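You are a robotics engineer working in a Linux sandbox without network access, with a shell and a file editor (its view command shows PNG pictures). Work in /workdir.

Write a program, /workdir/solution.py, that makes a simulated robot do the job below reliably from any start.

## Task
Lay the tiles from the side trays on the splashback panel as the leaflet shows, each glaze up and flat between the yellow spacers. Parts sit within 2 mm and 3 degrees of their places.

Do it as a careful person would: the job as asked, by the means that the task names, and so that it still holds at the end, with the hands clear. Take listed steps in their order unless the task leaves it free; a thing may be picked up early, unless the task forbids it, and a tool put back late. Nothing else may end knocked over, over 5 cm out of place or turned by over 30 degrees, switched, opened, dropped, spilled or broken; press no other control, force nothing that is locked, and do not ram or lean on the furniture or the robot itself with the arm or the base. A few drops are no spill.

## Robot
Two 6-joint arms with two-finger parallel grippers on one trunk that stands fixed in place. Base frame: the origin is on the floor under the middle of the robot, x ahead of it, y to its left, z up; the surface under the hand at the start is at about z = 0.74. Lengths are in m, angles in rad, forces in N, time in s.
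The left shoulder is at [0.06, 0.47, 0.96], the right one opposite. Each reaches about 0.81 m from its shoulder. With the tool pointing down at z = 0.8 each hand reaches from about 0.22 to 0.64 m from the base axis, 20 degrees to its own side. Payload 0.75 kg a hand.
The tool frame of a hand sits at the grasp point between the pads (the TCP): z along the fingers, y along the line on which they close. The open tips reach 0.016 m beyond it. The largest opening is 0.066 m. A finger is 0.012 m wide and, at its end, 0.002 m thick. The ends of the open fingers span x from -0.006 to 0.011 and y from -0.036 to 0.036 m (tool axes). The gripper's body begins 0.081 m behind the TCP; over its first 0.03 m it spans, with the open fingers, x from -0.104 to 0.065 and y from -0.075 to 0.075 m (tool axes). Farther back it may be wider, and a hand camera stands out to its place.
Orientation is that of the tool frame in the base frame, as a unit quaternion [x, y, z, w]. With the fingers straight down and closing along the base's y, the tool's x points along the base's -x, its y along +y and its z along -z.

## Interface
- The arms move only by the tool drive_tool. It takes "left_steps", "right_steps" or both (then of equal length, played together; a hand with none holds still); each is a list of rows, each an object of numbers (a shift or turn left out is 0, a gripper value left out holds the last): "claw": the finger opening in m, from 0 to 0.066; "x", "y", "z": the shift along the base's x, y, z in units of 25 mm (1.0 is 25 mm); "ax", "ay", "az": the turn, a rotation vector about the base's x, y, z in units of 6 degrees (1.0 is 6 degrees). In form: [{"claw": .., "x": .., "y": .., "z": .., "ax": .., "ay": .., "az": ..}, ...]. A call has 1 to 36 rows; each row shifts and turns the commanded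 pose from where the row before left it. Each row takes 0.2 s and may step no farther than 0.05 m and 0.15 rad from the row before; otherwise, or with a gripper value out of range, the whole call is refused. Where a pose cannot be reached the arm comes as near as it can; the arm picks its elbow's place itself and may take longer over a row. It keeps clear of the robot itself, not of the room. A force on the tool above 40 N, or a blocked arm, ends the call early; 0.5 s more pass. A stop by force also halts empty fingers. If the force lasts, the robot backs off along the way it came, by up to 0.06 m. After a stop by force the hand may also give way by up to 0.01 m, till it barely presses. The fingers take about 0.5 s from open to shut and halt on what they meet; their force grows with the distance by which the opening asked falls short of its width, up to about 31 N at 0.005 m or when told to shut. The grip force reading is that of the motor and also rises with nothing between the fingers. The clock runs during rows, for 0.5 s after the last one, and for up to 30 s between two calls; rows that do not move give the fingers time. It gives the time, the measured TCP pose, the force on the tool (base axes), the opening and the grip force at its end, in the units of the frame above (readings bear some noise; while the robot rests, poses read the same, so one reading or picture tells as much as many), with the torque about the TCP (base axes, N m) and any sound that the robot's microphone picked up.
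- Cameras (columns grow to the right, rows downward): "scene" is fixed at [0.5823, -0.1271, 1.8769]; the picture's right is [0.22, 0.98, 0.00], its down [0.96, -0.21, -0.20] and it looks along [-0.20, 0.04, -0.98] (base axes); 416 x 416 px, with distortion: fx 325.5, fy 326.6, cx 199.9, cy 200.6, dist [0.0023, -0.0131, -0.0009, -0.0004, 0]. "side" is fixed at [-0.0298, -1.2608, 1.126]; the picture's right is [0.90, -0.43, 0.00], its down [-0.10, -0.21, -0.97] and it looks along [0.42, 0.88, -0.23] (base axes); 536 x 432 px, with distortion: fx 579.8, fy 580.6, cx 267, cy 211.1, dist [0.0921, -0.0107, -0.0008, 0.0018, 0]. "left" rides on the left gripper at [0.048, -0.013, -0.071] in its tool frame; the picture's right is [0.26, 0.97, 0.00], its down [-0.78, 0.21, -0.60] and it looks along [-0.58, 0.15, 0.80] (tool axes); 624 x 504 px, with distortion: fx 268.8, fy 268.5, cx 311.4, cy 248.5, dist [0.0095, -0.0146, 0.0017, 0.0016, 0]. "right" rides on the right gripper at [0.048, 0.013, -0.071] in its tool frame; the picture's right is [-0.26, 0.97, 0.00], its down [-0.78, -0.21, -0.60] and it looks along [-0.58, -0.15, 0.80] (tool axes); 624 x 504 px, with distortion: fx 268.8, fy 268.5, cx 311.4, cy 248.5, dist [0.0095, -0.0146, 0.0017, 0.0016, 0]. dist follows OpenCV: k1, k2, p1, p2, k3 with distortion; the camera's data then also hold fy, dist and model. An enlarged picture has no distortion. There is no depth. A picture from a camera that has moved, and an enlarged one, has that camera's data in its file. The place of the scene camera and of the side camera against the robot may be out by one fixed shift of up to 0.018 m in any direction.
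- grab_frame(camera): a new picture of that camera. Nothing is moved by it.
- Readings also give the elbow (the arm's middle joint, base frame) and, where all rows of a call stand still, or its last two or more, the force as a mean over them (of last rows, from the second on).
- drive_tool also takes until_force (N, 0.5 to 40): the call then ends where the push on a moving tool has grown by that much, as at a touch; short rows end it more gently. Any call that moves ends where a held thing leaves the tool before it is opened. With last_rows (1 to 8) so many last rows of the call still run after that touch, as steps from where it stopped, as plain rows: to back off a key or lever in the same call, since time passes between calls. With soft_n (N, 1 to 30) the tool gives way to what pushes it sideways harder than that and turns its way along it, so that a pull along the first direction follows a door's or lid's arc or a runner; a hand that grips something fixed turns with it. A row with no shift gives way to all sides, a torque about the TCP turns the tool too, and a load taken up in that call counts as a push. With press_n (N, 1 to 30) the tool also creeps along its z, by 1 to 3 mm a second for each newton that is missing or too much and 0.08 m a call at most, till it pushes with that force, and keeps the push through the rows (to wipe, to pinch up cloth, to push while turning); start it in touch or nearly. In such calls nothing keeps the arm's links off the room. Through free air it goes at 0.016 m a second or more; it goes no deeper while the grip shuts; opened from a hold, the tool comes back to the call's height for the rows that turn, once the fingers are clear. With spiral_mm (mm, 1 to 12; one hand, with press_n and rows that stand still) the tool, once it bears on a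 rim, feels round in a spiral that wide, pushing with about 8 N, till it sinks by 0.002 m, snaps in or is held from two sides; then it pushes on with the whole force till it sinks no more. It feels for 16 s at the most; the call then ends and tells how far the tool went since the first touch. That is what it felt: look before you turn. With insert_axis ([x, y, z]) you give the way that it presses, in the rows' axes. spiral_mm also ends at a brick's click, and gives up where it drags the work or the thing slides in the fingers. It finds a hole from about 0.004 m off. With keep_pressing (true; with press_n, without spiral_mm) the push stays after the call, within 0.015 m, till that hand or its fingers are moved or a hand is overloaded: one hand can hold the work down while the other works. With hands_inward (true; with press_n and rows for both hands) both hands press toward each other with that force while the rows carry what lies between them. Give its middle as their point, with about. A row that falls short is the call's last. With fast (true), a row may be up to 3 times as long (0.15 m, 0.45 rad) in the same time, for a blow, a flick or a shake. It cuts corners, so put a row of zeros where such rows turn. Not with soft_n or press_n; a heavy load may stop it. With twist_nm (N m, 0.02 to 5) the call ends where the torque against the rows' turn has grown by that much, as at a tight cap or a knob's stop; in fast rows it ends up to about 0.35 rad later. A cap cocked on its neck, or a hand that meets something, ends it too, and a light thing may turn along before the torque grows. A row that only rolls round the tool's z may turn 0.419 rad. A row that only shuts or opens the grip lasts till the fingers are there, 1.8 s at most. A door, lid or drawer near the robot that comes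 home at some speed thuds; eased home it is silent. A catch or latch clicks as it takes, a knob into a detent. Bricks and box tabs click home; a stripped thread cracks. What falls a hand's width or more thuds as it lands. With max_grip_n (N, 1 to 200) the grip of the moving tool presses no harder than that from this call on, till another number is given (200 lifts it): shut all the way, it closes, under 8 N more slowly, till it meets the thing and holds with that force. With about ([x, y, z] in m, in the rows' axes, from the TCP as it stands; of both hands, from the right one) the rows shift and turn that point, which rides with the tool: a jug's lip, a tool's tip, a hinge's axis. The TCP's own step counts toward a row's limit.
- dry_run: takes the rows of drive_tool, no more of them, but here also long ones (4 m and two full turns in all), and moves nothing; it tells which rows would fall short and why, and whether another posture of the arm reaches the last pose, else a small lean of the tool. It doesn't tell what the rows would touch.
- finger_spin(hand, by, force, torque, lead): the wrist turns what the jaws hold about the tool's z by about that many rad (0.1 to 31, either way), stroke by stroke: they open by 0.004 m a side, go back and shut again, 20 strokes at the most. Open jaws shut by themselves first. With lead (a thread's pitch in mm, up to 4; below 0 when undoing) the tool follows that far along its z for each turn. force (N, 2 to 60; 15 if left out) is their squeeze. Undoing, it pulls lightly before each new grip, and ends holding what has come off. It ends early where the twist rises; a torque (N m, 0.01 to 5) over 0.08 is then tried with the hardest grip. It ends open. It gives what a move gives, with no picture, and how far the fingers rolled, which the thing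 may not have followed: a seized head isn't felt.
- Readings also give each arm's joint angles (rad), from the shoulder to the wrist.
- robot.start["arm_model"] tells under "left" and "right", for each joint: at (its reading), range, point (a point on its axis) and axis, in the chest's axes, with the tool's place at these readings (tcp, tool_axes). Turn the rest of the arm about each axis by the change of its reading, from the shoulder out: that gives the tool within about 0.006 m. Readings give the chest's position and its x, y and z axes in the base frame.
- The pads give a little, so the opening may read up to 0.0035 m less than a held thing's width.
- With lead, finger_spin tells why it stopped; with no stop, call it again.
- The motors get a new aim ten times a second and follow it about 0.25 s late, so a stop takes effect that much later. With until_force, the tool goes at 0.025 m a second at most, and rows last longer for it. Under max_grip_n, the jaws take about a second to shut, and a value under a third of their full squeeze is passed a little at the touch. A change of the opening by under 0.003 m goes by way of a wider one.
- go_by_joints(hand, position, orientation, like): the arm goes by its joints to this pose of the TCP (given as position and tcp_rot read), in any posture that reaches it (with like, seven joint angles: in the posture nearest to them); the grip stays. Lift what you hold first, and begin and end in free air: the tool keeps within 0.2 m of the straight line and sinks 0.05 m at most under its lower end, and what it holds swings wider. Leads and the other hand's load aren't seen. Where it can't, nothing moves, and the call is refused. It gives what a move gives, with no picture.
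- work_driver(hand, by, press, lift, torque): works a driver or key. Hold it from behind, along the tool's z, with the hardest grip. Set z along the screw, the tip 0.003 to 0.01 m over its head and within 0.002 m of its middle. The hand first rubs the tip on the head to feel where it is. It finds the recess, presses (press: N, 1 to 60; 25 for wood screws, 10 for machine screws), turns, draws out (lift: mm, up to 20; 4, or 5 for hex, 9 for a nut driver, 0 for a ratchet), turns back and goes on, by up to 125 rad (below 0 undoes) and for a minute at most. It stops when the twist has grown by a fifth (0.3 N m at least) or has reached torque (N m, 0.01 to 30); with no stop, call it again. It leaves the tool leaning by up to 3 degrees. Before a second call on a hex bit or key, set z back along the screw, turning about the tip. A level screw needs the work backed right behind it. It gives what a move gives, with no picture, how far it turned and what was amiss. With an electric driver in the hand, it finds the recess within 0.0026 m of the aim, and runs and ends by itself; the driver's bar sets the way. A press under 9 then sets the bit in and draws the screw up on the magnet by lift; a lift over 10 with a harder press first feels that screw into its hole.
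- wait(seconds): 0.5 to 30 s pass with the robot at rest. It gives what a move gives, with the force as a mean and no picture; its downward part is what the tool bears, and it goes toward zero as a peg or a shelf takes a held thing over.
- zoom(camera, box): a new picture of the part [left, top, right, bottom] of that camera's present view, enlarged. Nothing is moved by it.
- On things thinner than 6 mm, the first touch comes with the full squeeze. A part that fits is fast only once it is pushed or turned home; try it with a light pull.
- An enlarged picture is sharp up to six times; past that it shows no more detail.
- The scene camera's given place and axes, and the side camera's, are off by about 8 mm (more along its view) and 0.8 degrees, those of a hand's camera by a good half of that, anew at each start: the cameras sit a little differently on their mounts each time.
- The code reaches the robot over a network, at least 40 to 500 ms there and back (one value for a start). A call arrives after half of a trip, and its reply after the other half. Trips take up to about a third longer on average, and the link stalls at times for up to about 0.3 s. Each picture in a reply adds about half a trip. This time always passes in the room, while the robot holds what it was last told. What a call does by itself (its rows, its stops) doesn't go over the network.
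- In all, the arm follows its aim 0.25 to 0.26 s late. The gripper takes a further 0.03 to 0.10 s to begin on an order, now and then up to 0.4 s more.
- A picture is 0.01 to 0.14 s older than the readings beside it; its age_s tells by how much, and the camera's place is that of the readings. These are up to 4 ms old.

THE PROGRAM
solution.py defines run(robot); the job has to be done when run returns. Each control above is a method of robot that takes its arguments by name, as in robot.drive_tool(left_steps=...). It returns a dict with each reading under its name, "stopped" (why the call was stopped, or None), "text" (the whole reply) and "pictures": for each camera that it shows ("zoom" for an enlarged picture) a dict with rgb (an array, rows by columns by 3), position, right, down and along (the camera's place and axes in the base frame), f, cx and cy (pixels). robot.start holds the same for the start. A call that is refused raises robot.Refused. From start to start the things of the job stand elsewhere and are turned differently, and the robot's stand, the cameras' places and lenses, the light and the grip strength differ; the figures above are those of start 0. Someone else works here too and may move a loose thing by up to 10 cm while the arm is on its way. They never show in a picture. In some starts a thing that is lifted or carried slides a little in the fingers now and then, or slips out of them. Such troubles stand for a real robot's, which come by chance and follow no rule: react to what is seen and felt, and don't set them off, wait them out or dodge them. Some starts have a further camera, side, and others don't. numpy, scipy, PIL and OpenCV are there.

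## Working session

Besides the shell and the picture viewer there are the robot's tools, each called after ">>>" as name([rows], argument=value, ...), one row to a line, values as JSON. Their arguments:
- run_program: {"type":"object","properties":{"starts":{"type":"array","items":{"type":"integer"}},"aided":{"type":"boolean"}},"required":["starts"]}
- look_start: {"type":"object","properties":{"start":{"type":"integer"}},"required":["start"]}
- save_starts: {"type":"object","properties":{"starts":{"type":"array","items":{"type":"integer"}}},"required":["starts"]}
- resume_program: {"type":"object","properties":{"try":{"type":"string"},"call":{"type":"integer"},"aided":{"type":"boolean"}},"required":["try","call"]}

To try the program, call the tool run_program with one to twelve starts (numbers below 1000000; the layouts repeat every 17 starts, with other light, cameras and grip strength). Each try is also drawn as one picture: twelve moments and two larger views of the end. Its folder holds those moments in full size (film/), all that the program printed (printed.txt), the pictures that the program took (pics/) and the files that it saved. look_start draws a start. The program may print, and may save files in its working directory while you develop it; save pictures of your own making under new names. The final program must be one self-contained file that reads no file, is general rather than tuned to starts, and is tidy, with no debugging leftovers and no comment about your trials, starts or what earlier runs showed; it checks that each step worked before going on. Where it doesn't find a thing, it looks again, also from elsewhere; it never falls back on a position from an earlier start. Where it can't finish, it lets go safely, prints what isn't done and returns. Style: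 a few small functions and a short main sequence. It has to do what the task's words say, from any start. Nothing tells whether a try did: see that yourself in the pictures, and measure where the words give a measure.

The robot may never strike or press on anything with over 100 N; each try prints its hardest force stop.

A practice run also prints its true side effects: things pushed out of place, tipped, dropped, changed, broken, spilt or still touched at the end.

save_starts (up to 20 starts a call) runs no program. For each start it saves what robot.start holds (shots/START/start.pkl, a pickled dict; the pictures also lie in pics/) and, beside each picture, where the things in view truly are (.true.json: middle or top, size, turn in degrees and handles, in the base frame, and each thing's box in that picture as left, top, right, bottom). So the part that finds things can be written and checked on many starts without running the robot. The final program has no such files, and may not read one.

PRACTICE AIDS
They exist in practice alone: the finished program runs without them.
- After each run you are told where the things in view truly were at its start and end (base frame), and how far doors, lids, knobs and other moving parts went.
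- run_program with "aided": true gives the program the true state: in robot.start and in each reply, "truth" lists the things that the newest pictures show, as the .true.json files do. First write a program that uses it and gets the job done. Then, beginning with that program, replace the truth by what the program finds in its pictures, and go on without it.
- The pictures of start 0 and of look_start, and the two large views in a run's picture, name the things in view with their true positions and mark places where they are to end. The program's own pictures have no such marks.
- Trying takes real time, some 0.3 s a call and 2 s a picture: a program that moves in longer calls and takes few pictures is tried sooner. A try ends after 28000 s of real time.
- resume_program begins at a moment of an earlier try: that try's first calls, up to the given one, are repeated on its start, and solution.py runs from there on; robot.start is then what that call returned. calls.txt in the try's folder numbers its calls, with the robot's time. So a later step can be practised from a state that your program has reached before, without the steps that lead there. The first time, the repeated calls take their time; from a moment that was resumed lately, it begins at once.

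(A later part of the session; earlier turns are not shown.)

```bash
cd /workdir && cat src/f_site.py src/g_plan.py
```

```text
# ---------------------------------------------------------------- the site

FROM_AFAR, FROM_NEAR, IN_HAND = range(3)
BARE = "bare"
# Overlapping parts of the table for the scene camera to look at: x, y and radius.
AROUND_PANEL = (0.6, -0.41, 0.31), (0.38, -0.4, 0.29), (0.32, 0, 0.25), (0.38, 0.37, 0.27), (0.56, 0.38, 0.28)


def in_square(T, X, margin=0.0):
    return abs(apply(inv(T), X)[..., :2]).max(-1) < HALF + margin


def apart(a, b):
    return norm(a[:2, 3] - b[:2, 3])


def colour_from_afar(glaze):
    """What a tile seems to be from the colour of its top over that of a white one."""
    blueness = glaze[2] / glaze[0]
    return BARE if blueness < 0.88 else "blue" if blueness > 1.2 else "white" if glaze.mean() > 0.8 else "black"


class Tile:
    """A tile not yet laid. One that is stray has left its place in the tray, and is examined before it is gripped."""

    def __init__(self, place, colour, stray=False, steep=False):
        self.place, self.shown, self.colour, self.known = place, place, colour, FROM_AFAR
        self.stray, self.steep, self.examined, self.failed, self.strokes = stray, steep, False, [], 0

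    @property
    def face_down(self):
        return self.colour == BARE

    def take_over(self, old):
        """Keeps what was known of this tile; how it lies, only if it has not stirred."""
        turn = abs(np.sin(2 * yaw_of(inv(old.shown) @ self.shown)))
        self.colour, self.known, self.failed, self.strokes = old.colour, old.known, old.failed, old.strokes
        self.stray = old.stray or turn > 0.25
        if old.examined and turn < 0.12 and apart(old.shown, self.shown) < 2.5 * MM:
            self.place, self.examined = old.place, True


class Site:
    """What is known of the panel and the tiles."""

    def __init__(self, robot):
        self.robot, self.panel, self.loose, self.shown = robot, None, [], {}
        self.laid = {(r, c) for r in range(5) for c in range(8) if r > 2 or c > 5}
        self.colours, self.clutter, self.fresh, self.patience = {}, None, False, 30

    def laid_poses(self):
        return [cell_pose(cell) for cell in self.laid]

    def obstacles(self, but=None):
        return [self.panel @ T for T in self.laid_poses()] + [t.place for t in self.loose if t is not but]

    def over_panel(self, X, margin=0.0):
        middle = np.array([2.5, 4]) * PITCH
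        return (abs(apply(inv(self.panel), X)[..., :2] - middle) < middle + 0.015 + margin).all(-1)

    def overview(self, middle, radius):
        """An enlarged picture of the scene camera around a point."""
        whole = View(self.robot.start["pictures"]["scene"])
        half = min(whole.f[0] * radius / apply(inv(whole.T), middle)[2], whole.size.min() / 2)
        uv = np.clip(whole.px(inv(whole.T), middle), half, whole.size - half)
        box = [int(a) for a in np.r_[uv - half, uv + half]]
        return View(self.robot.zoom(camera="scene", box=box)["pictures"]["zoom"], gain_of(self.robot, "scene"))

    def locate_panel(self):
        windows = (0.52, -0.03, 0.27), (0.5, -0.06, 0.21), (0.52, 0, 0.36), (0.5, 0.1, 0.25), (0.5, -0.2, 0.25)
        for x, y, radius in windows:
            self.panel = find_panel(self.overview([x, y, BED_Z], radius))
            if self.panel is not None:
                return
        raise Trouble("the panel was not found")

    def squares(self, view, middle, radius):
        """Score, place and colour of the tiles that a picture shows around a point of the table."""
        found, base = [], inv(view.T)
        for place, score in find_squares(view, base @ middle, radius, step=1.5 * MM):
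            place = middle @ place
            above = view.on_plane(base, view.px(base @ place, [[0, 0, THICK]]), BED_Z + THICK)[0]
            if self.over_panel(above):
                place[:3, 3] = above - [0, 0, THICK]
            if view.sees(view.px(base @ place, ring(HALF, THICK))).all():
                found.append((score, place, glaze_of(view, base @ place)))
        rec("survey", view, found=list(found))  #DBG
        return found

    def steep_tiles(self, views, white, others):
        """Tiles that stand or lean, told by their bare upper edges; x points to the side with more room to lie down."""
        def room(T):
            return min([0.1] + [apart(T, t.place) for t in others if self.cell_under(t.place) is None])

        x, y = np.mgrid[0.22:0.8:MM, -0.66:0.66:MM]
        bare, tiles = bare_mask(views, white, np.dstack([x, y, np.full_like(x, TABLE_Z + 2 * HALF)])), []
        if self.clutter is None:
            self.clutter = cv2.dilate(bare, np.ones((5, 5)))
        bare = cv2.morphologyEx(bare & ~self.clutter, cv2.MORPH_OPEN, np.ones((3, 3)))
        for outline in cv2.findContours(bare, cv2.RETR_EXTERNAL, cv2.CHAIN_APPROX_SIMPLE)[0]:
            (column, row), size, degrees = cv2.minAreaRect(outline)
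            edge = flat(x[0, 0] + row * MM, y[0, 0] + column * MM, TRAY_Z, (90 * (size[0] < size[1]) - degrees) * DEG)
            if 36 < max(size) < 64 and min(size) < 42 and room(edge) > 0.033:
                sides = edge @ flat(0.035, 0, 0), edge @ flat(-0.035, 0, 0, np.pi)
                side = max(sides, key=lambda T: room(T) - self.over_panel(T[:3, 3]))
                place = side @ pose((-(15 + min(size) / 2) * MM, 0, 0))
                tiles.append(Tile(place, BARE if min(size) > 24 else "white", stray=True, steep=True))
        return tiles

    def all_tiles(self):
        """The tiles that the scene camera shows on the panel and around it, laid or not."""
        middle, views, found, tiles = apply(self.panel, [2 * PITCH, 4 * PITCH, 0]), [], [], []
        for x, y, radius in (*middle[:2], 0.29), *AROUND_PANEL:
            views.append(self.overview([x, y, TRAY_Z], radius))
            found += self.squares(views[-1], flat(x, y, TRAY_Z), radius)
        white = np.median([glaze for *_, glaze in found] or [1], 0)
        for score, place, glaze in sorted(found, key=lambda f: -f[0]):
            if all(apart(place, tile.place) > 0.03 for tile in tiles):
                tiles.append(Tile(place, colour_from_afar(glaze / white)))
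                tiles[-1].glaze, tiles[-1].score = glaze / white, score  #DBG
        steep = self.steep_tiles(views, white, tiles)
        for t in steep: t.glaze, t.score = np.ones(3), -1; say("STEEP", len(tiles), twist(t.place)[[0, 1, 5]] * [1e3, 1e3, 57.3])  #DBG
        return tiles + steep if len(tiles) < 40 else tiles

    def cell_under(self, place):
        """The cell that a tile seems to fill, if any."""
        T = inv(self.panel) @ place
        cell = tuple(int(i) for i in T[:2, 3] // PITCH)
        square = abs(np.sin(2 * yaw_of(T))) < 0.15 and apart(T, cell_pose(cell)) < 6 * MM
        return cell if square and 0 <= cell[0] < 5 and 0 <= cell[1] < 8 else None

    def survey(self):
        """Lists the loose tiles anew, keeping what was learnt of those that have not moved."""
        tiles, before, first = self.all_tiles(), self.loose, not self.shown
        self.shown = {self.cell_under(t.place): t.colour for t in tiles}
        self.loose = [t for t in tiles if self.cell_under(t.place) not in self.laid]
        moved = []
        for tile in [] if first else self.loose:
            old = next((t for t in before if apart(tile.place, t.shown) < 8 * MM and t.steep == tile.steep), None)
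            if old is None:
                tile.stray = True
                moved.append(tile)
            else:
                tile.take_over(old)
                before.remove(old)
        if len(moved) == len(before) == 1 and not (moved[0].face_down or before[0].face_down):
            moved[0].colour, moved[0].known = before[0].colour, min(before[0].known, FROM_NEAR)
        self.fresh = True
        say("survey", len(self.loose), " ".join("%s%s(%.2f %.2f %.2f)" % (t.colour[:3], "*%.3f,%.3f" % tuple(t.place[:2, 3]) * int(t.stray), t.score, t.glaze.mean(), t.glaze[2] / t.glaze[0]) for t in self.loose if first or t.stray), "unshown", [c for c in self.laid if c not in self.shown])  #DBG

    def open_cells(self):
        return [cell for cell in self.colours if cell not in self.laid]

    def enter(self, tile, cell):
        self.loose.remove(tile)
        self.laid.add(cell)

    def tiles_for(self, colour):
        """The loose tiles of a colour or, failing those, the ones whose colour is hidden or may have been mistaken."""
        needed, found = [self.colours[cell] for cell in self.open_cells()], [t.colour for t in self.loose]
        doubtful = [t for t in self.loose if t.known < IN_HAND and found.count(t.colour) > needed.count(t.colour)]
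        return ([t for t in self.loose if t.colour == colour] or [t for t in self.loose if t.face_down]
                or [t for t in doubtful if t.known == FROM_AFAR] or doubtful)

    def free_spot(self, but=None, gap=0.058, across=(0, -0.04, 0.04, -0.08, 0.08)):
        """A place on the table in front of the panel, clear of the loose tiles."""
        spots = [flat(apply(self.panel, [0, 4 * PITCH, 0])[0] - gap, y, TABLE_Z) for y in across]
        return max(spots, key=lambda T: min([0.075] + [apart(T, t.place) for t in self.loose if t is not but]))

    def turning_pose(self, tile, side):
        """A tile just above a free spot, tipped so far past upright that it will fall onto its other face."""
        spot = self.free_spot(tile, 0.125, side * np.array([0.05, 0.09, 0]))
        return spot @ flat(0, 0, 0.055, side * 66 * DEG) @ pose(R=rot([0, 108 * DEG, 0]))


# ---------------------------------------------------------------- planning

GRIP_DEPTH, CARRY_Z, BRACKET = 5 * MM, BED_Z + 28 * MM, 13 * MM
GRIPPER_BODY = [[x, k * half, -0.081] for x, half in ((0.065, 0.075), (-0.104, 0.03)) for k in (-1, 0, 1)]


def grip_pose(lean, back):
    """The tool in a tile's frame: the fingertips just below its top, and back from its middle by so much."""
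    R = tool_turn(0, lean)
    lowest, pinch = R @ [4.3 * MM, 0, TIP_Z], R @ [(-0.7 + 5 * min(1, lean / (25 * DEG))) * MM, 0, TIP_Z]
    return pose((-back - pinch[0], 0, THICK - GRIP_DEPTH - lowest[2]), R)


def grip_depth(grip):
    return THICK - apply(grip, [[4.3 * MM, 0, TIP_Z], [-5.7 * MM, 0, TIP_Z]])[:, 2].min()


# Each grip with what it costs: the more the tool leans and the farther back it holds, the farther the tile reaches.
GRIPS = [(abs(lean - 18) / 10 + (max(lean - 36, 0) / 8) ** 2 + abs(back) / 6, grip_pose(lean * DEG, back * MM))
         for lean in (0, 8, 14, 18, 22, 26, 30, 34, 38, 42, 45, 48) for back in (0, 7, 13, -13)]
GRIPS.sort(key=lambda grip: grip[0])


def hover_over(place, grip):
    return raised(place @ grip @ pose((0, 0, -0.025)), 0.025)


def carry_rise(place):
    """How far a tile has to rise to clear the panel."""
    return max(CARRY_Z - apply(place, ring(HALF, 0))[:, 2].min(), 0.02)


def tipped(place, roll):
    """A tile tipped sideways about its lower edge, which brings the wrist nearer to the shoulder."""
    edge = pose((0, -np.sign(roll) * HALF, 0))
    return place @ edge @ pose(R=rot([roll, 0, 0])) @ inv(edge)


def fits(site, arm, T, spare=0.0):
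    """Whether the arm reaches a pose near the work and so much beyond it, with the gripper's body clear of the work."""
    out = (T[:3, 3] - arm.shoulder) * [1, 1, 0]
    if min(arm.room(pose(spare * out / norm(out)) @ T), arm.room(raised(T, 0.04))) < 0:
        return False
    body = apply(T, GRIPPER_BODY)
    return (body[:, 2] > np.where(site.over_panel(body), BED_Z, TRAY_Z) + THICK + 4 * MM).all()


def least_roll(site, arm, goal, grip, most, spare=0.0):
    """The least that a tile has to be tipped at the goal for the arm to reach it, or None."""
    rolls = -arm.side * np.arange(0, most + DEG, 2 * DEG)
    return next((roll for roll in rolls if fits(site, arm, tipped(goal, roll) @ grip, spare)), None)


def crowding(site, tile, place, grip):
    """How far the panel or other tiles reach into the room that the fingers need beside a tile, in mm."""
    x, beside = apply(grip, [0, 0, TIP_Z])[0], np.arange(1, 13)
    X = apply(place, [[[x + dx * MM, side * (HALF + (d + 0.45 * up) * MM), THICK - GRIP_DEPTH + up * MM]
                       for dx in (-9, 0, 9) for side in (-1, 1) for up in (0, 8, 16)] for d in beside])
    blocked = site.over_panel(X) & (X[..., 2] < BED_Z) | site.over_panel(X, BRACKET) & (X[..., 2] < TABLE_Z + BRACKET)
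    for other in site.obstacles(tile):
        if apart(other, place) < 0.09:
            blocked |= in_square(other, X) & (apply(inv(other), X)[..., 2] < THICK - MM)
    return (13 - beside[blocked.any(1)]).max(initial=0)


def strain(arm, T):
    """What a pose costs for a nearly straight elbow, which makes the arm inexact and its force reading high."""
    bend = arm.solve(T)[2]
    return 15 * max(0.72 - bend, 0) + 40 * max(arm.least_bend - bend, 0)


def pick_cost(site, arm, tile, place, grip):
    """What it costs to grip a tile from this side; a side from which that has failed costs more."""
    yaw = yaw_of(place)
    if abs(yaw) > 2.3 or not fits(site, arm, place @ grip, 9 * MM) or arm.room(hover_over(place, grip)) <= 0:
        return np.inf
    cost = strain(arm, place @ grip) + 0.4 * abs(yaw) + 1.5 * crowding(site, tile, place, grip) + 10 * abs(place[2, 1])
    return cost + 8 * sum(abs(np.cos(yaw - failed)) > 0.7 for failed in tile.failed)


def best_move(site, arm, tile, goal):
    """The cheapest way for one arm to take a tile to the goal: cost, the tile's pose as gripped, and the grip."""
    best = np.inf, None, None
    for cost, grip in GRIPS:
        roll = least_roll(site, arm, raised(goal, 3 * MM), grip, 6 * DEG, 9 * MM) if cost < best[0] else None
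        if roll is None:
            continue
        end = raised(tipped(goal, roll) @ grip, carry_rise(goal))
        cost += abs(roll) / (2 * DEG) + strain(arm, tipped(goal, roll) @ grip)
        for quarter in range(4):
            place = tile.place @ flat(0, 0, 0, quarter * np.pi / 2)
            total, start = cost + pick_cost(site, arm, tile, place, grip), raised(place @ grip, carry_rise(place))
            if total < best[0] and min(map(arm.room, arm.route(start, end))) > 0:
                best = total, place, grip
    return best


def next_move(site, arms, cell, colour):
    """Chooses arm, tile and grip, and tells whether the tile can go straight on or has to be set down on the way."""
    goal, spot, options = site.panel @ cell_pose(cell), site.free_spot(), []
    onward = min(best_move(site, arm, Tile(spot, colour), goal)[0] for arm in arms)
    in_the_way = [t for t in site.loose if site.over_panel(t.place[:3, 3], 0.01)]
    wanted = site.tiles_for(colour)
    blockers = [t for t in in_the_way if in_square(goal, t.place[:3, 3], 0.03)]
    for tile in blockers or [t for t in in_the_way if len(t.failed) < 5] or wanted:
        urge = 12 * tile.stray + 6 * min(norm(tile.place[:2, 3] - arm.shoulder[:2]) for arm in arms)
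        moves = []
        if tile in wanted or tile.face_down:
            moves += [(arm, site.turning_pose(tile, arm.side) if tile.face_down else goal, 0) for arm in arms]
        if apart(tile.place, spot) > 0.1 or tile.known < IN_HAND or tile.failed or tile in in_the_way:
            moves += [(arm, spot, min(onward, 20) + 5) for arm in arms]
        for arm, target, extra in moves:
            cost, place, grip = best_move(site, arm, tile, target)
            options.append((cost + extra - urge, arm, tile, place, grip, target is not spot))
    cost, *move = min(options, key=lambda option: option[0], default=[np.inf])
    if cost == np.inf:
        raise Trouble("no %s tile can be brought to its place" % colour)
    return move
```

```bash
cd /workdir && cat src/h_job.py
```

```text
# ---------------------------------------------------------------- handling

OPEN, LOOSE, SHUT = 0.058, 0.0508, 0.040
BISCUIT = np.array([1, 0.94, 0.74])
# How far a tile may be expected off its pose: in a firm grip, sliding in the grip, and between the spacers.
FIRM = np.array([0.15 * MM] * 3 + [0.2 * DEG] * 3)
SLIDING = np.array([4 * MM, 0.2 * MM, 3 * MM, 0.6 * DEG, 6 * DEG, 0.4 * DEG])
SEATED = np.array([0.7 * MM] * 3 + [0.4 * DEG, 0.4 * DEG, 0.6 * DEG])


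def corner_misses(place, T):
    """How far the lower corners of a tile at T lie from those of a tile at the place, in the place's axes."""
    return apply(inv(place) @ T, ring(HALF, 0)) - ring(HALF, 0)


def sight_panel(site, arm, view, near, others=()):
    """Finds the spacers and joints around a point of the panel, corrects the arm by them and returns the panel seen."""
    guess, laid = inv(view.T) @ site.panel, site.laid_poses()
    fitted = fit_panel(view, guess, laid, others, near)
    if fitted[1] < 0.85:
        starts = [guess @ pose((x, y, 0)) for x, y in itertools.product((0, -6 * MM, 6 * MM), repeat=2)]
        starts.append(match_spacers(view, guess, laid + list(others), near, 0.02))
        fitted = max((fit_panel(view, start, laid, others, near) for start in starts), key=lambda f: f[1])
    T, share = fitted
    view.note = "panel %.2f %s" % (share, getattr(view, "shares", 0))  #DBG
    if share < 0.65:
        rec("nopanel", view, PT=T, guess=inv(view.T) @ site.panel, tiles=laid + list(others), near=near); say(view.note)  #DBG
        raise Trouble("the spacers were not seen")
    arm.learn(site.panel, T)
    return T


def side_colour(view, T):
    """A tile's colour from the near rim of its glaze, where no lamp is mirrored, against the biscuit below it."""
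    side = np.linspace([-HALF, -0.6 * HALF, 0], [-HALF, 0.6 * HALF, 0], 30)
    rim, body = (np.median(sample(view.rgb, view.px(T, side + [0, 0, z * MM])), 0) + 1 for z in (8.1, 4.5))
    top = glaze_of(view, T)
    view.note2 = rim.round(), body.round(), top.round()  #DBG
    if top[2] / top[0] < min(0.85, 1.13 * body[2] / body[0]):
        return BARE
    red, green, blue = rim / body * BISCUIT
    return "blue" if blue - (red + green) / 2 > 0.22 else "white" if green > 1.03 else "black"


def examine(site, arm, tile, place, grip):
    """Looks how a stray tile lies; one that has come to lie in a cell of its colour counts as laid."""
    arm.travel(raised(hover_over(place, grip), 0.01), OPEN)
    view = arm.look(None)
    others = [inv(view.T) @ T for T in site.obstacles(tile) if apart(T, place) > 0.04]
    T, share = hunt_tile(view, inv(view.T) @ place, others, (12 * DEG, 26 * DEG, 42 * DEG), tile.face_down)
    rec("examine", view, T0=inv(view.T) @ place, T=T, colour=tile.colour); say(" examine %.2f" % share, twist(inv(place) @ view.T @ T) * U6)  #DBG
    if share < 0.7:
        tile.failed.append(yaw_of(place))
        raise Trouble("a stray tile was not made out")
    if site.over_panel(place[:3, 3]):
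        near = apply(inv(site.panel), place[:3, 3])
        view.T = site.panel @ inv(sight_panel(site, arm, view, near, [inv(site.panel) @ view.T @ T]))
    tile.place, tile.examined = view.T @ T, True
    say("  on panel", twist(inv(site.panel) @ tile.place) * U6)  #DBG
    cell = site.cell_under(tile.shown)
    if cell in site.open_cells() and tile.colour == site.colours[cell]:
        from_the_front = raised(site.panel @ cell_pose(cell) @ grip, 0.03)
        if arm.room(from_the_front) > 0:
            arm.travel(from_the_front)
        if is_seated(site, arm, cell):
            site.enter(tile, cell)


def spot_tile(site, arm, tile, place):
    """Finds the tile from above it, and corrects the arm by it."""
    view = arm.look(None)
    guess = inv(view.T) @ place
    T, share = hunt_tile(view, guess, (), (), tile.face_down)
    off, unknown = twist(inv(guess) @ T), min(norm(q - arm.q) for q, _ in arm.fixes)
    rec("spot", view, T0=guess, T=T, colour=0); say(" spot %.2f" % share, off * U6, "%.2f" % unknown)  #DBG
    moved = norm(off[:2]) > (10 + 15 * unknown) * MM and not site.fresh
    if share < 0.7 or moved or norm(off[3:]) > 10 * DEG:
        raise Trouble("a tile is not where it was")
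    arm.learn(place, T)
    site.fresh = False


def sight_tile(site, arm, tile, place):
    """Finds the tile between the fingers and corrects the arm by it; returns the picture and the tile's pose in it."""
    view = arm.look()
    neighbours = [inv(place) @ T for T in site.obstacles(tile) if 0.04 < apart(T, place) < 0.1]
    guess = inv(view.T) @ place
    T, share = fit_tile(view, guess, neighbours, spread(2, 1.2), 18, tile.face_down)
    if share < 0.75:
        farther, better = fit_tile(view, guess, neighbours, spread(4, 4), 40, tile.face_down)
        say(" wide %.2f %.2f" % (share, better), twist(inv(guess) @ farther) * U6)  #DBG
        if better > 0.9 and norm(twist(inv(guess) @ farther)[3:]) < 7 * DEG:
            T, share = farther, better
    rec("pick", view, T0=inv(view.T) @ place, T=T, colour=tile.colour); say(" pick %.2f" % share, twist(inv(view.T @ T) @ place) * U6, side_colour(view, T), *view.note2, arm.reading[arm.name + "_force"])  #DBG
    if share < 0.65:
        raise Trouble("a tile was lost from sight")
    arm.learn(place, T)
    return view, T


def approach(site, arm, tile, place, grip):
    """Brings the open fingers just above a tile; tells whether its colour has only now been seen from near."""
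    tile.examined = False
    arm.travel(hover_over(place, grip), OPEN)
    spot_tile(site, arm, tile, place)
    arm.settle(raised(place @ grip, 0.011))
    view, T = sight_tile(site, arm, tile, place)
    tile.examined = tile.stray
    if tile.known > FROM_AFAR:
        return False
    tile.colour, tile.known = side_colour(view, T), FROM_NEAR
    return True


def reach_down(site, arm, tile, place, grip):
    """Brings the open fingers down beside a tile; returns the tool's pose as seen, in the tile's frame."""
    for leeway in (1.5 * MM, 2 * MM, 2.5 * MM):
        arm.settle(place @ grip, 4)
        reached = inv(arm.mount @ sight_tile(site, arm, tile, place)[1])
        if apart(reached, grip) < 2.5 * MM and abs(reached[2, 3] - grip[2, 3]) < leeway:
            return reached
        if arm.blocked():
            break
    raise Trouble("the fingers did not get down beside a tile")


def pick(site, arm, tile, place, grip):
    """Grips the tile under the fingers by the top of two sides, and lifts it."""
    taken = twist(inv(grip) @ reach_down(site, arm, tile, place, grip)) * [1, 0, 1, 0, 1, 0]
    arm.tile, arm.held = tile, inv(grip @ untwist(taken) @ arm.mount)
    arm.grip(SHUT)
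    if not arm.holds():
        arm.grip(OPEN)
        raise Trouble("the fingers did not close on a tile")
    arm.lift(carry_rise(place))
    view = arm.look()
    arm.held = held_tile(arm, view, FIRM * [2, 3, 2, 3, 2, 3])
    tile.colour, tile.known, tile.failed = side_colour(view, arm.held), IN_HAND, []


def held_tile(arm, view, sigma=FIRM):
    """The pose of the held tile in the camera's frame: as before, unless the picture shows that it slid."""
    if not arm.holds():
        raise Trouble("a tile slipped out of the fingers")
    T, share = fit_tile(view, arm.held, (), sigma, 6, arm.tile.face_down)
    slid, better = fit_tile(view, arm.held, (), SLIDING, 45, arm.tile.face_down) if share < 0.9 else (T, 0)
    in_place = border_shows(view, T @ OVER if arm.tile.face_down else T)
    if better > max(share + 0.15, 0.9 if in_place else 0):
        T, share = slid, better
    rec("held", view, T0=arm.held, T=T, colour=0); say("  held %.2f %.2f" % (share, better), twist(inv(arm.held) @ T) * U6, "depth %.1f" % (grip_depth(inv(arm.mount @ T)) * 1e3), arm.width)  #DBG
    if share < 0.4 and not in_place:
        raise Trouble("the held tile was not seen")
    return T


def set_down(site, arm):
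    """Leaves the held tile on the table."""
    tile, spot = arm.tile, site.free_spot(arm.tile)
    goal = spot @ inv(arm.mount @ arm.held)
    arm.travel(raised(goal, carry_rise(spot)))
    arm.settle(raised(goal, -2 * MM), rise=0.015)
    arm.grip(OPEN)
    tile.place = tile.shown = spot
    tile.stray, tile.examined, tile.steep = True, True, False
    arm.lift(0.05)


def turn_over(site, arm):
    """Lets the held tile tip over onto the table, and looks where it has come to lie."""
    goal = site.turning_pose(arm.tile, arm.side) @ inv(arm.mount @ arm.held)
    arm.lift(0.025)
    arm.travel(raised(goal, 0.04))
    arm.settle(goal, rise=0.015)
    rec("turn", arm.look(None)); say(" turn", twist(inv(goal) @ arm.true_pose()) * U6, arm.q, arm.reading[arm.name + "_force"])  #DBG
    arm.grip(OPEN)
    site.loose.remove(arm.tile)
    arm.lift(0.05)
    arm.park()
    site.survey()


def stroke_down(site, arm, tile):
    """Strokes across the upper edge of a steep tile with the shut fingers, so that it lies down."""
    tile.strokes += 1
    tips = apply(tile.shown, np.linspace([-0.045, 0, 0], [0.02, 0, 0], 9))
    tips[:, 2] = BED_Z + THICK + 6 * MM * site.over_panel(tips, 0.01).any()
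    outward = np.arctan2(*(tips[0] - arm.shoulder)[1::-1])
    for lean in (10, 25, 40, 50):
        path = [pose(X, tool_turn(outward, lean * DEG)) @ pose((0, 0, -TIP_Z)) for X in tips]
        if all(fits(site, arm, T, 9 * MM) for T in path):
            arm.travel(raised(path[0], 0.03), 4 * MM)
            arm.settle(path[0], 2)
            rec("tip", arm.look(None)); say("TIP", arm.name, lean, (arm.true_pose() - path[0])[:3, 3] * 1e3, tips[0] * 1e3, arm.reading[arm.name + "_force"])  #DBG
            arm.follow(path)
            rec("tip", arm.look(None)); say(" tipped", (arm.true_pose() - path[-1])[:3, 3] * 1e3, arm.reading[arm.name + "_force"])  #DBG
            return


def is_seated(site, arm, cell):
    """Looks whether a tile lies flat in the cell: its edges have to fit that about as well as any tilted pose."""
    view, C = arm.look(), cell_pose(cell)
    panel = sight_panel(site, arm, view, C[:3, 3], [C])
    neighbours = [inv(C) @ T for T in site.laid_poses()]
    T, share = fit_tile(view, panel @ C, neighbours, SEATED, 10)
    tilted_share = fit_tile(view, panel @ C, neighbours, spread(3, 4))[1]
    rec("laid", view, T=panel, H=T, colour=0, cell=cell, laid=site.laid_poses()); say(" laid %.2f %.2f" % (share, tilted_share), view.note, twist(inv(panel @ C) @ T) * U6, side_colour(view, T))  #DBG
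    return share > max(0.7, tilted_share - 0.15) and abs(corner_misses(panel @ C, T)).max() < 1.6 * MM


def sight_held(site, arm, cell, place):
    """How far the held tile's lower corners are seen to be beside and above a place over the cell."""
    view = arm.look()
    now = held_tile(arm, view)
    if norm(twist(inv(arm.held) @ now) / FIRM) > 4:
        arm.held = now
    panel = sight_panel(site, arm, view, cell_pose(cell)[:3, 3], [inv(site.panel) @ view.T @ now])
    misses = corner_misses(panel @ place, now) @ place[:3, :3].T
    LOG.pop(); rec("lay", view, T=panel, H=now, colour=0, cell=cell, laid=site.laid_poses()); say(" lay z %.1f roll %.0f" % (place[2, 3] * 1e3, place[2, 1] / DEG), view.note, twist(inv(panel @ place) @ now) * U6, "aside %.2f above %.1f" % (abs(misses[:, :2]).max() * 1e3, misses[:, 2].max() * 1e3), arm.reading[arm.name + "_force"], "%.3f" % arm.q[1])  #DBG
    return abs(misses[:, :2]).max(), misses[:, 2].max()


def lower_into(site, arm, cell):
    """Lowers the held tile step by step, till it is seen to be between the spacers."""
    C, roll = cell_pose(cell), 0.0
    for step in range(12):
        grip = inv(arm.mount @ arm.held)
        low = max(grip_depth(grip) - 1.8 * MM, 2.5 * MM)
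        needed = least_roll(site, arm, raised(site.panel @ C, low), grip, 12 * DEG, 4 * MM if step < 3 else 0)
        if needed is None or low > 6 * MM:
            raise Trouble("a tile cannot be laid as it is held")
        roll = max(roll, needed, key=abs)
        place = tipped(raised(C, (CARRY_Z - BED_Z, 0.012, low)[min(step, 2)]), roll)
        if step == 0:
            arm.travel(site.panel @ place @ grip)
        else:
            arm.settle(site.panel @ place @ grip, min(step, 2))
        aside, above = sight_held(site, arm, cell, place)
        if step > 1 and (aside < 0.8 * MM and above < 3 * MM or aside < 1.1 * MM and low + above < 4.2 * MM):
            return
    raise Trouble("a tile did not go between the spacers")


def lay(site, arm, cell):
    lower_into(site, arm, cell)
    arm.grip(LOOSE)
    arm.lift(0.025)
    if not is_seated(site, arm, cell):
        raise Trouble("a tile does not lie flat")
    site.enter(arm.tile, cell)


# ---------------------------------------------------------------- the job

def check_camera(site, arm):
    """Finds how the hand's camera sits, with the bare table behind the fingers."""
    front = site.free_spot()[0, 3]
    for dx, y, z in ((-0.08, 0.1, 0.83), (-0.06, 0.16, 0.86), (-0.1, 0.02, 0.82)):
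        arm.travel(pose((max(front + dx, 0.27), y * arm.side, z), tool_turn(0, 0)))
        if arm.calibrate():
            return
    raise Trouble("the fingers of the %s hand were not seen" % arm.name)


def take_bearings(site, arm):
    """Finds where the hand really is by the whole pattern of the spacers, while no new tile covers them."""
    for row, column, height in ((0, 3 + arm.side, 0.10), (-1, 3 + 2 * arm.side, 0.08), (1, 3 + arm.side, 0.09)):
        arm.travel(site.panel @ cell_pose((row, column)) @ pose((0, 0, height), tool_turn(0, 28 * DEG)))
        view, near = arm.look(None), cell_pose((1, column))[:3, 3]
        view.T = site.panel @ inv(match_spacers(view, inv(view.T) @ site.panel, site.laid_poses(), near, 0.061))
        try:
            sight_panel(site, arm, view, near)
        except Trouble:
            continue
        say("first fix", arm.name, view.note, arm.errors * 1e3)  #DBG
        arm.bearings = list(arm.recent)
        return arm.park()
    raise Trouble("the %s hand's camera did not find the panel" % arm.name)


def search_closely(site, arm, colour):
    """Looks over the table with the hand's camera for a tile that the scene camera does not show."""
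    for x, y in ((0.42, 0.48), (0.54, 0.48), (0.66, 0.48), (0.66, 0.31), (0.53, 0.31), (0.4, 0.3), (0.35, 0.1)):
        middle = flat(x, y * arm.side, TRAY_Z)
        arm.travel(middle @ pose((-0.1, 0, 0.17), tool_turn(0, 22 * DEG)), OPEN)
        for _, place, _ in site.squares(arm.look(None), middle, 0.15):
            say("  close", twist(place)[:2] * 1e3, "%.0f" % min(apart(place, other) * 1e3 for other in site.obstacles()))  #DBG
            if all(apart(place, other) > 0.045 for other in site.obstacles()):
                site.loose.append(Tile(place, colour, stray=True))
    arm.park()


def leaflet(site):
    """The cells and their colours in the leaflet's order (white row, band, white row), each row from the middle out."""
    blue_first = site.shown.get((1, 6)) == "blue" != site.shown.get((1, 7))
    band = ["blue", "black"] if blue_first else ["black", "blue"]
    columns = sorted(range(6), key=lambda column: abs((site.panel @ cell_pose((2, column)))[1, 3]))
    return {(row, column): band[column % 2] if row == 1 else "white" for row in (2, 1, 0) for column in columns}


def bring_tile(site, arms, cell):
    """One move toward filling a cell."""
    arm, tile, place, grip, direct = next_move(site, arms, cell, site.colours[cell])
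    wanted = BARE if tile.face_down else site.colours[cell]
    say("MOVE", cell, wanted, arm.name, "direct" if direct else "stage", twist(place)[[0, 1, 5]] * [1e3, 1e3, 57.3], "lean %.0f back %.0f" % (np.arccos(-grip[2, 2]) / DEG, apply(grip, [0.004, 0, TIP_Z])[0] * -1e3), "t", max(a.reading["clock"] for a in arms))  #DBG
    for other in arms:
        if other is not arm:
            other.park()
    if tile.steep and tile.strokes <= len(tile.failed) // 2:
        stroke_down(site, arm, tile)
        return look_again(site, arms, site.colours[cell])
    if tile.stray and not tile.examined:
        return examine(site, arm, tile, place, grip)
    tile.failed.append(yaw_of(place))
    if approach(site, arm, tile, place, grip) and tile.colour != wanted and not site.over_panel(place[:3, 3], 0.01):
        tile.failed = []
        return arm.lift(0.03)
    pick(site, arm, tile, place, grip)
    if not direct or tile.colour != wanted:
        set_down(site, arm)
    elif tile.face_down:
        turn_over(site, arm)
    else:
        lay(site, arm, cell)


def clear_hands(site, arms):
    """Empties the hands and takes them out of the way."""
    for arm, _ in itertools.product(arms, range(3)):
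        with contextlib.suppress(Trouble):
            if arm.holds():
                arm.lift(0.025)
                set_down(site, arm)
            arm.park()


def look_again(site, arms, colour):
    """Finds the tiles anew: with the scene camera and, if that shows none for this colour, with those of the hands."""
    clear_hands(site, arms)
    site.survey()
    for arm in () if site.tiles_for(colour) else arms:
        with contextlib.suppress(Trouble):
            search_closely(site, arm, colour)


def fill(site, arms, cell):
    """Brings a tile into the cell, trying again where a step fails."""
    failures = 0
    for _ in range(16):
        if cell in site.laid or failures > 6:
            return
        try:
            bring_tile(site, arms, cell)
        except Trouble as trouble:  #DBG
            say("TROUBLE", trouble, max(a.reading["clock"] for a in arms)); print(cell, str(trouble)[:50]); dump()  #DBG
#REL        except Trouble:
            failures, site.patience = failures + 1, site.patience - 1
            if site.patience < 0:
                raise
            look_again(site, arms, site.colours[cell])
            for arm in arms if failures % 3 == 0 else ():
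                arm.forget()


def lay_all(site, arms):
    """Fills the cells in their order, and goes over them again while the scene camera shows an open one."""
    for _ in range(3):
        for cell in site.open_cells():
            fill(site, arms, cell)
        clear_hands(site, arms)
        site.survey()
        if site.loose:
            site.laid -= set(site.colours) - set(site.shown)
        if not site.open_cells():
            return


def run(robot):
    site, arms = Site(robot), [Arm(robot, "right"), Arm(robot, "left")]
    try:
        clear_hands(site, arms)
        site.locate_panel()
        say("panel", twist(site.panel) * U6)  #DBG
        for arm in arms:
            check_camera(site, arm)
            take_bearings(site, arm)
        site.survey()
        site.colours = leaflet(site)
        lay_all(site, arms)
    except (Trouble, robot.Refused) as trouble:
        clear_hands(site, arms)
        print("Not done: %d tiles are not laid, as %s." % (40 - len(site.laid), trouble))
    for cell in site.open_cells():
        print("Not done: the %s tile of row %d, column %d." % (site.colours[cell], *cell))
    print("laid", len(site.laid) - 22); rec("end", site.overview(apply(site.panel, [.08, .16, 0]), .2)); dump()  #DBG
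```

```bash
cd /workdir && ls -la runs/033_start99 runs/033_start100 runs/033_start101; cat dbg.py dev.py sh2.py ix.py ctx.sh sab4.py mk.sh final.sh
```

```text
runs/033_start100:
total 151836
drwxr-xr-x   4 agent agent      4096 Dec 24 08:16 .
drwxr-xr-x 155 agent agent      4096 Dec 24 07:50 ..
-rw-r--r--   1 agent agent     17694 Jan  1  1970 calls.txt
drwxr-xr-x   2 agent agent      4096 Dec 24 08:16 film
-rw-r--r--   1 agent agent   1090444 Jan  1  1970 film.png
-rw-r--r--   1 agent agent    106126 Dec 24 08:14 lags.pkl
-rw-r--r--   1 agent agent 154085527 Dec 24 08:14 log.pkl
-rw-r--r--   1 agent agent     37675 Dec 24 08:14 notes.txt
drwxr-xr-x   2 agent agent     32768 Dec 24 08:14 pics
-rw-r--r--   1 agent agent      1031 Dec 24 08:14 printed.txt
-rw-r--r--   1 agent agent     73231 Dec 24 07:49 solution.py

runs/033_start101:
total 162488
drwxr-xr-x   4 agent agent      4096 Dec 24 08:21 .
drwxr-xr-x 155 agent agent      4096 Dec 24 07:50 ..
-rw-r--r--   1 agent agent     20727 Jan  1  1970 calls.txt
drwxr-xr-x   2 agent agent      4096 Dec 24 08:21 film
-rw-r--r--   1 agent agent   1080514 Jan  1  1970 film.png
-rw-r--r--   1 agent agent    125262 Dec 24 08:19 lags.pkl
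-rw-r--r--   1 agent agent 164977807 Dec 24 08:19 log.pkl
-rw-r--r--   1 agent agent     39440 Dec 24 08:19 notes.txt
drwxr-xr-x   2 agent agent     36864 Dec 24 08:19 pics
-rw-r--r--   1 agent agent      1641 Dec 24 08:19 printed.txt
-rw-r--r--   1 agent agent     73231 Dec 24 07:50 solution.py

runs/033_start99:
total 133380
drwxr-xr-x   4 agent agent      4096 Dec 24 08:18 .
drwxr-xr-x 155 agent agent      4096 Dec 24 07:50 ..
-rw-r--r--   1 agent agent     16188 Jan  1  1970 calls.txt
drwxr-xr-x   2 agent agent      4096 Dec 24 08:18 film
-rw-r--r--   1 agent agent    945842 Jan  1  1970 film.png
-rw-r--r--   1 agent agent     85886 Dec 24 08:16 lags.pkl
-rw-r--r--   1 agent agent 135364305 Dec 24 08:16 log.pkl
-rw-r--r--   1 agent agent     34376 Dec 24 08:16 notes.txt
drwxr-xr-x   2 agent agent     32768 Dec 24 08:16 pics
-rw-r--r--   1 agent agent      1148 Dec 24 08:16 printed.txt
-rw-r--r--   1 agent agent     73231 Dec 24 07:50 solution.py
import pickle as _pk, time as _tm
np.set_printoptions(precision=2,suppress=True,linewidth=200)
U6=np.array([1e3]*3+[57.3]*3)
LOG=[]; LAGS=[]
_vi=View.__init__
def _init(self,pic,gain=1.0):
    _vi(self,pic,gain); self.pic=pic if gain==1 else dict(pic,rgb=np.clip(self.rgb,0,255).astype(np.uint8))
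View.__init__=_init
def rec(tag,view,**k):
    p=dict(view.pic); p['rgb']=cv2.imencode('.png',p['rgb'])[1]
    LOG.append(dict(tag=tag,pic=p,VT=view.T,hidden=cv2.imencode('.png',(view.hidden>0).astype(np.uint8))[1],**k))
def say(*a):
    with open('notes.txt','a') as f: print(*a,file=f)
def dump(): _pk.dump(LOG,open('log.pkl','wb')); _pk.dump(LAGS,open('lags.pkl','wb'))
import glob,pickle,time,json,sys
for _f in sorted(glob.glob('/workdir/src/[a-y]_*.py')): exec(compile(open(_f).read(),_f,'exec'))
np.set_printoptions(precision=2,suppress=True,linewidth=200)
def canvas(v,S=2): return cv2.resize(np.clip(v.rgb[:,:,::-1],0,255).astype(np.uint8),None,fx=S,fy=S,interpolation=cv2.INTER_CUBIC)
def poly(im,U,col,S=2,closed=True):
    if abs(U).max()<5000: cv2.polylines(im,[(((U+.5)*S-.5)*16).astype(np.int32)],closed,col,1,cv2.LINE_AA,4)
def dots(im,U,col,S=2,r=14):
    for u in U: cv2.circle(im,tuple((((u+.5)*S-.5)*16).astype(int)),r,col,-1,cv2.LINE_AA,4)
def grid(ims,cols,out='v/a.png'):
    h=max(i.shape[0] for i in ims); w=max(i.shape[1] for i in ims)
    ims=[np.pad(i,((0,h-i.shape[0]),(0,w-i.shape[1]),(0,0))) for i in ims]
    while len(ims)%cols: ims.append(ims[0]*0)
    cv2.imwrite(out,np.vstack([np.hstack(ims[i:i+cols]) for i in range(0,len(ims),cols)]))
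U6=np.array([1e3]*3+[57.3]*3)
def load(run):
    L=pickle.load(open(glob.glob(run+'/log.pkl')[0],'rb'))
    return L
def view_of(e):
    p=dict(e['pic']); p['rgb']=cv2.imdecode(p['rgb'],1); v=View(p); v.T=e['VT']; v.hidden=cv2.imdecode(e['hidden'],0).astype(np.float32); return v
from show import *
# usage: sh2.py scale cols run:idx ...
S=float(sys.argv[1]); ims=[]; cache={}
for a in sys.argv[3:]:
    r,i=a.split(':'); r='runs/'+r.replace('_','_start')
    if r not in cache: cache[r]=load(r)
    e=cache[r][int(i)]
    if e['tag']=='nopanel':
        v=view_of(e); im=canvas(v,S); im=(255*(im/255.)**.75).astype(np.uint8)
        for T,c in ((e['guess'],(0,255,0)),(e['PT'],(255,0,255))):
            X,n,k=spacer_outline(v,T,e['tiles'],np.zeros(3)); dots(im,v.px(T,X),c,S,10)
    else: im=draw(e,S)
    ims.append(im)
grid(ims,int(sys.argv[2]))
from dev import *
L=load(sys.argv[1]); print([(i,e['tag']) for i,e in enumerate(L) if e['tag'] in sys.argv[2:]])
#!/bin/bash
# ctx.sh run pattern before after [maxcount]
grep -m${5:-1} -B$3 -A$4 -E "$2" runs/${1/_/_start}/notes.txt | sed -E 's/ +/ /g; s/\[ /[/g' | cut -c1-175

# dev only: stands tiles on edge, to practise the recovery
_lay_all = lay_all
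def stand(site, arms, goal, name):
    options = [(best_move(site, arm, t, goal), arm, t) for arm in arms for t in site.loose if not t.stray and t.colour == name]
    (cost, place, grip), arm, tile = min(options, key=lambda o: o[0][0])
    if cost == np.inf: return False
    for other in arms:
        if other is not arm: other.park()
    approach(site, arm, tile, place, grip); pick(site, arm, tile, place, grip)
    g = goal @ inv(arm.mount @ arm.held)
    arm.lift(0.05); arm.travel(raised(g, 0.05)); arm.settle(g, 2, rise=0.015); arm.grip(OPEN); site.loose.remove(tile); arm.lift(0.06)
    say("STOOD", name, apply(goal, [0, 0, THICK / 2]) * 1e3); return place
def upright(x, y, z, yaw, tilt):
    T = flat(x, y, 0, yaw) @ pose(R=rot([0, tilt * DEG, 0]))
    return raised(T, z + 1 * MM - apply(T, BODY)[:, 2].min())
def lay_all(site, arms):
    dice = np.random.default_rng(int(site.panel[0, 3] * 1e6))
    front = site.free_spot()[0, 3]
    freed = []
    def tries(make, name):
        for _ in range(12):
            try: r = stand(site, arms, make(), name)
            except Trouble as t:
                say("sab trouble", t); clear_hands(site, arms); site.survey(); return
            if r is not False: freed.append(r); return
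    tries(lambda: upright(front + dice.uniform(-.04, .01), dice.uniform(-.2, -.1), TABLE_Z, -dice.uniform(40, 120) * DEG, 90), "white")
    tries(lambda: upright(front + dice.uniform(-.04, .01), dice.uniform(.06, .16), TABLE_Z, dice.uniform(40, 120) * DEG, 90), "black")
    if freed: tries(lambda: upright(*freed[0][:2, 3], TRAY_Z, -dice.uniform(60, 130) * DEG, 90), "white")
    side = apply(site.panel, [dice.uniform(0, .03), 8 * PITCH + .015 + .016, 0])
    tries(lambda: upright(*side[:2], TABLE_Z, dice.uniform(85, 95) * DEG, dice.uniform(65, 75)), "blue")
    clear_hands(site, arms)
    LOG[:] = [e for e in LOG if e["tag"] == "survey"][:6]
    look_again(site, arms, "white")
    order = [c for c in site.colours if c[0] == 2][:3] + [(1, 5), (1, 4)]
    for cell in order:
        fill(site, arms, cell)
    clear_hands(site, arms); site.survey()
    print("loose", len(site.loose), "stray", [(t.colour, t.steep) for t in site.loose if t.stray])
    site.colours = {}
#!/bin/bash
cd /workdir; cat src/[a-y]_*.py dbg.py $@ > solution.py; python3 -m py_compile solution.py
#!/bin/bash
cd /workdir; cat src/[a-y]_*.py | grep -v '#DBG$' | sed 's/^#REL//' > ${1:-solution.py}; python3 -m py_compile ${1:-solution.py}
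```

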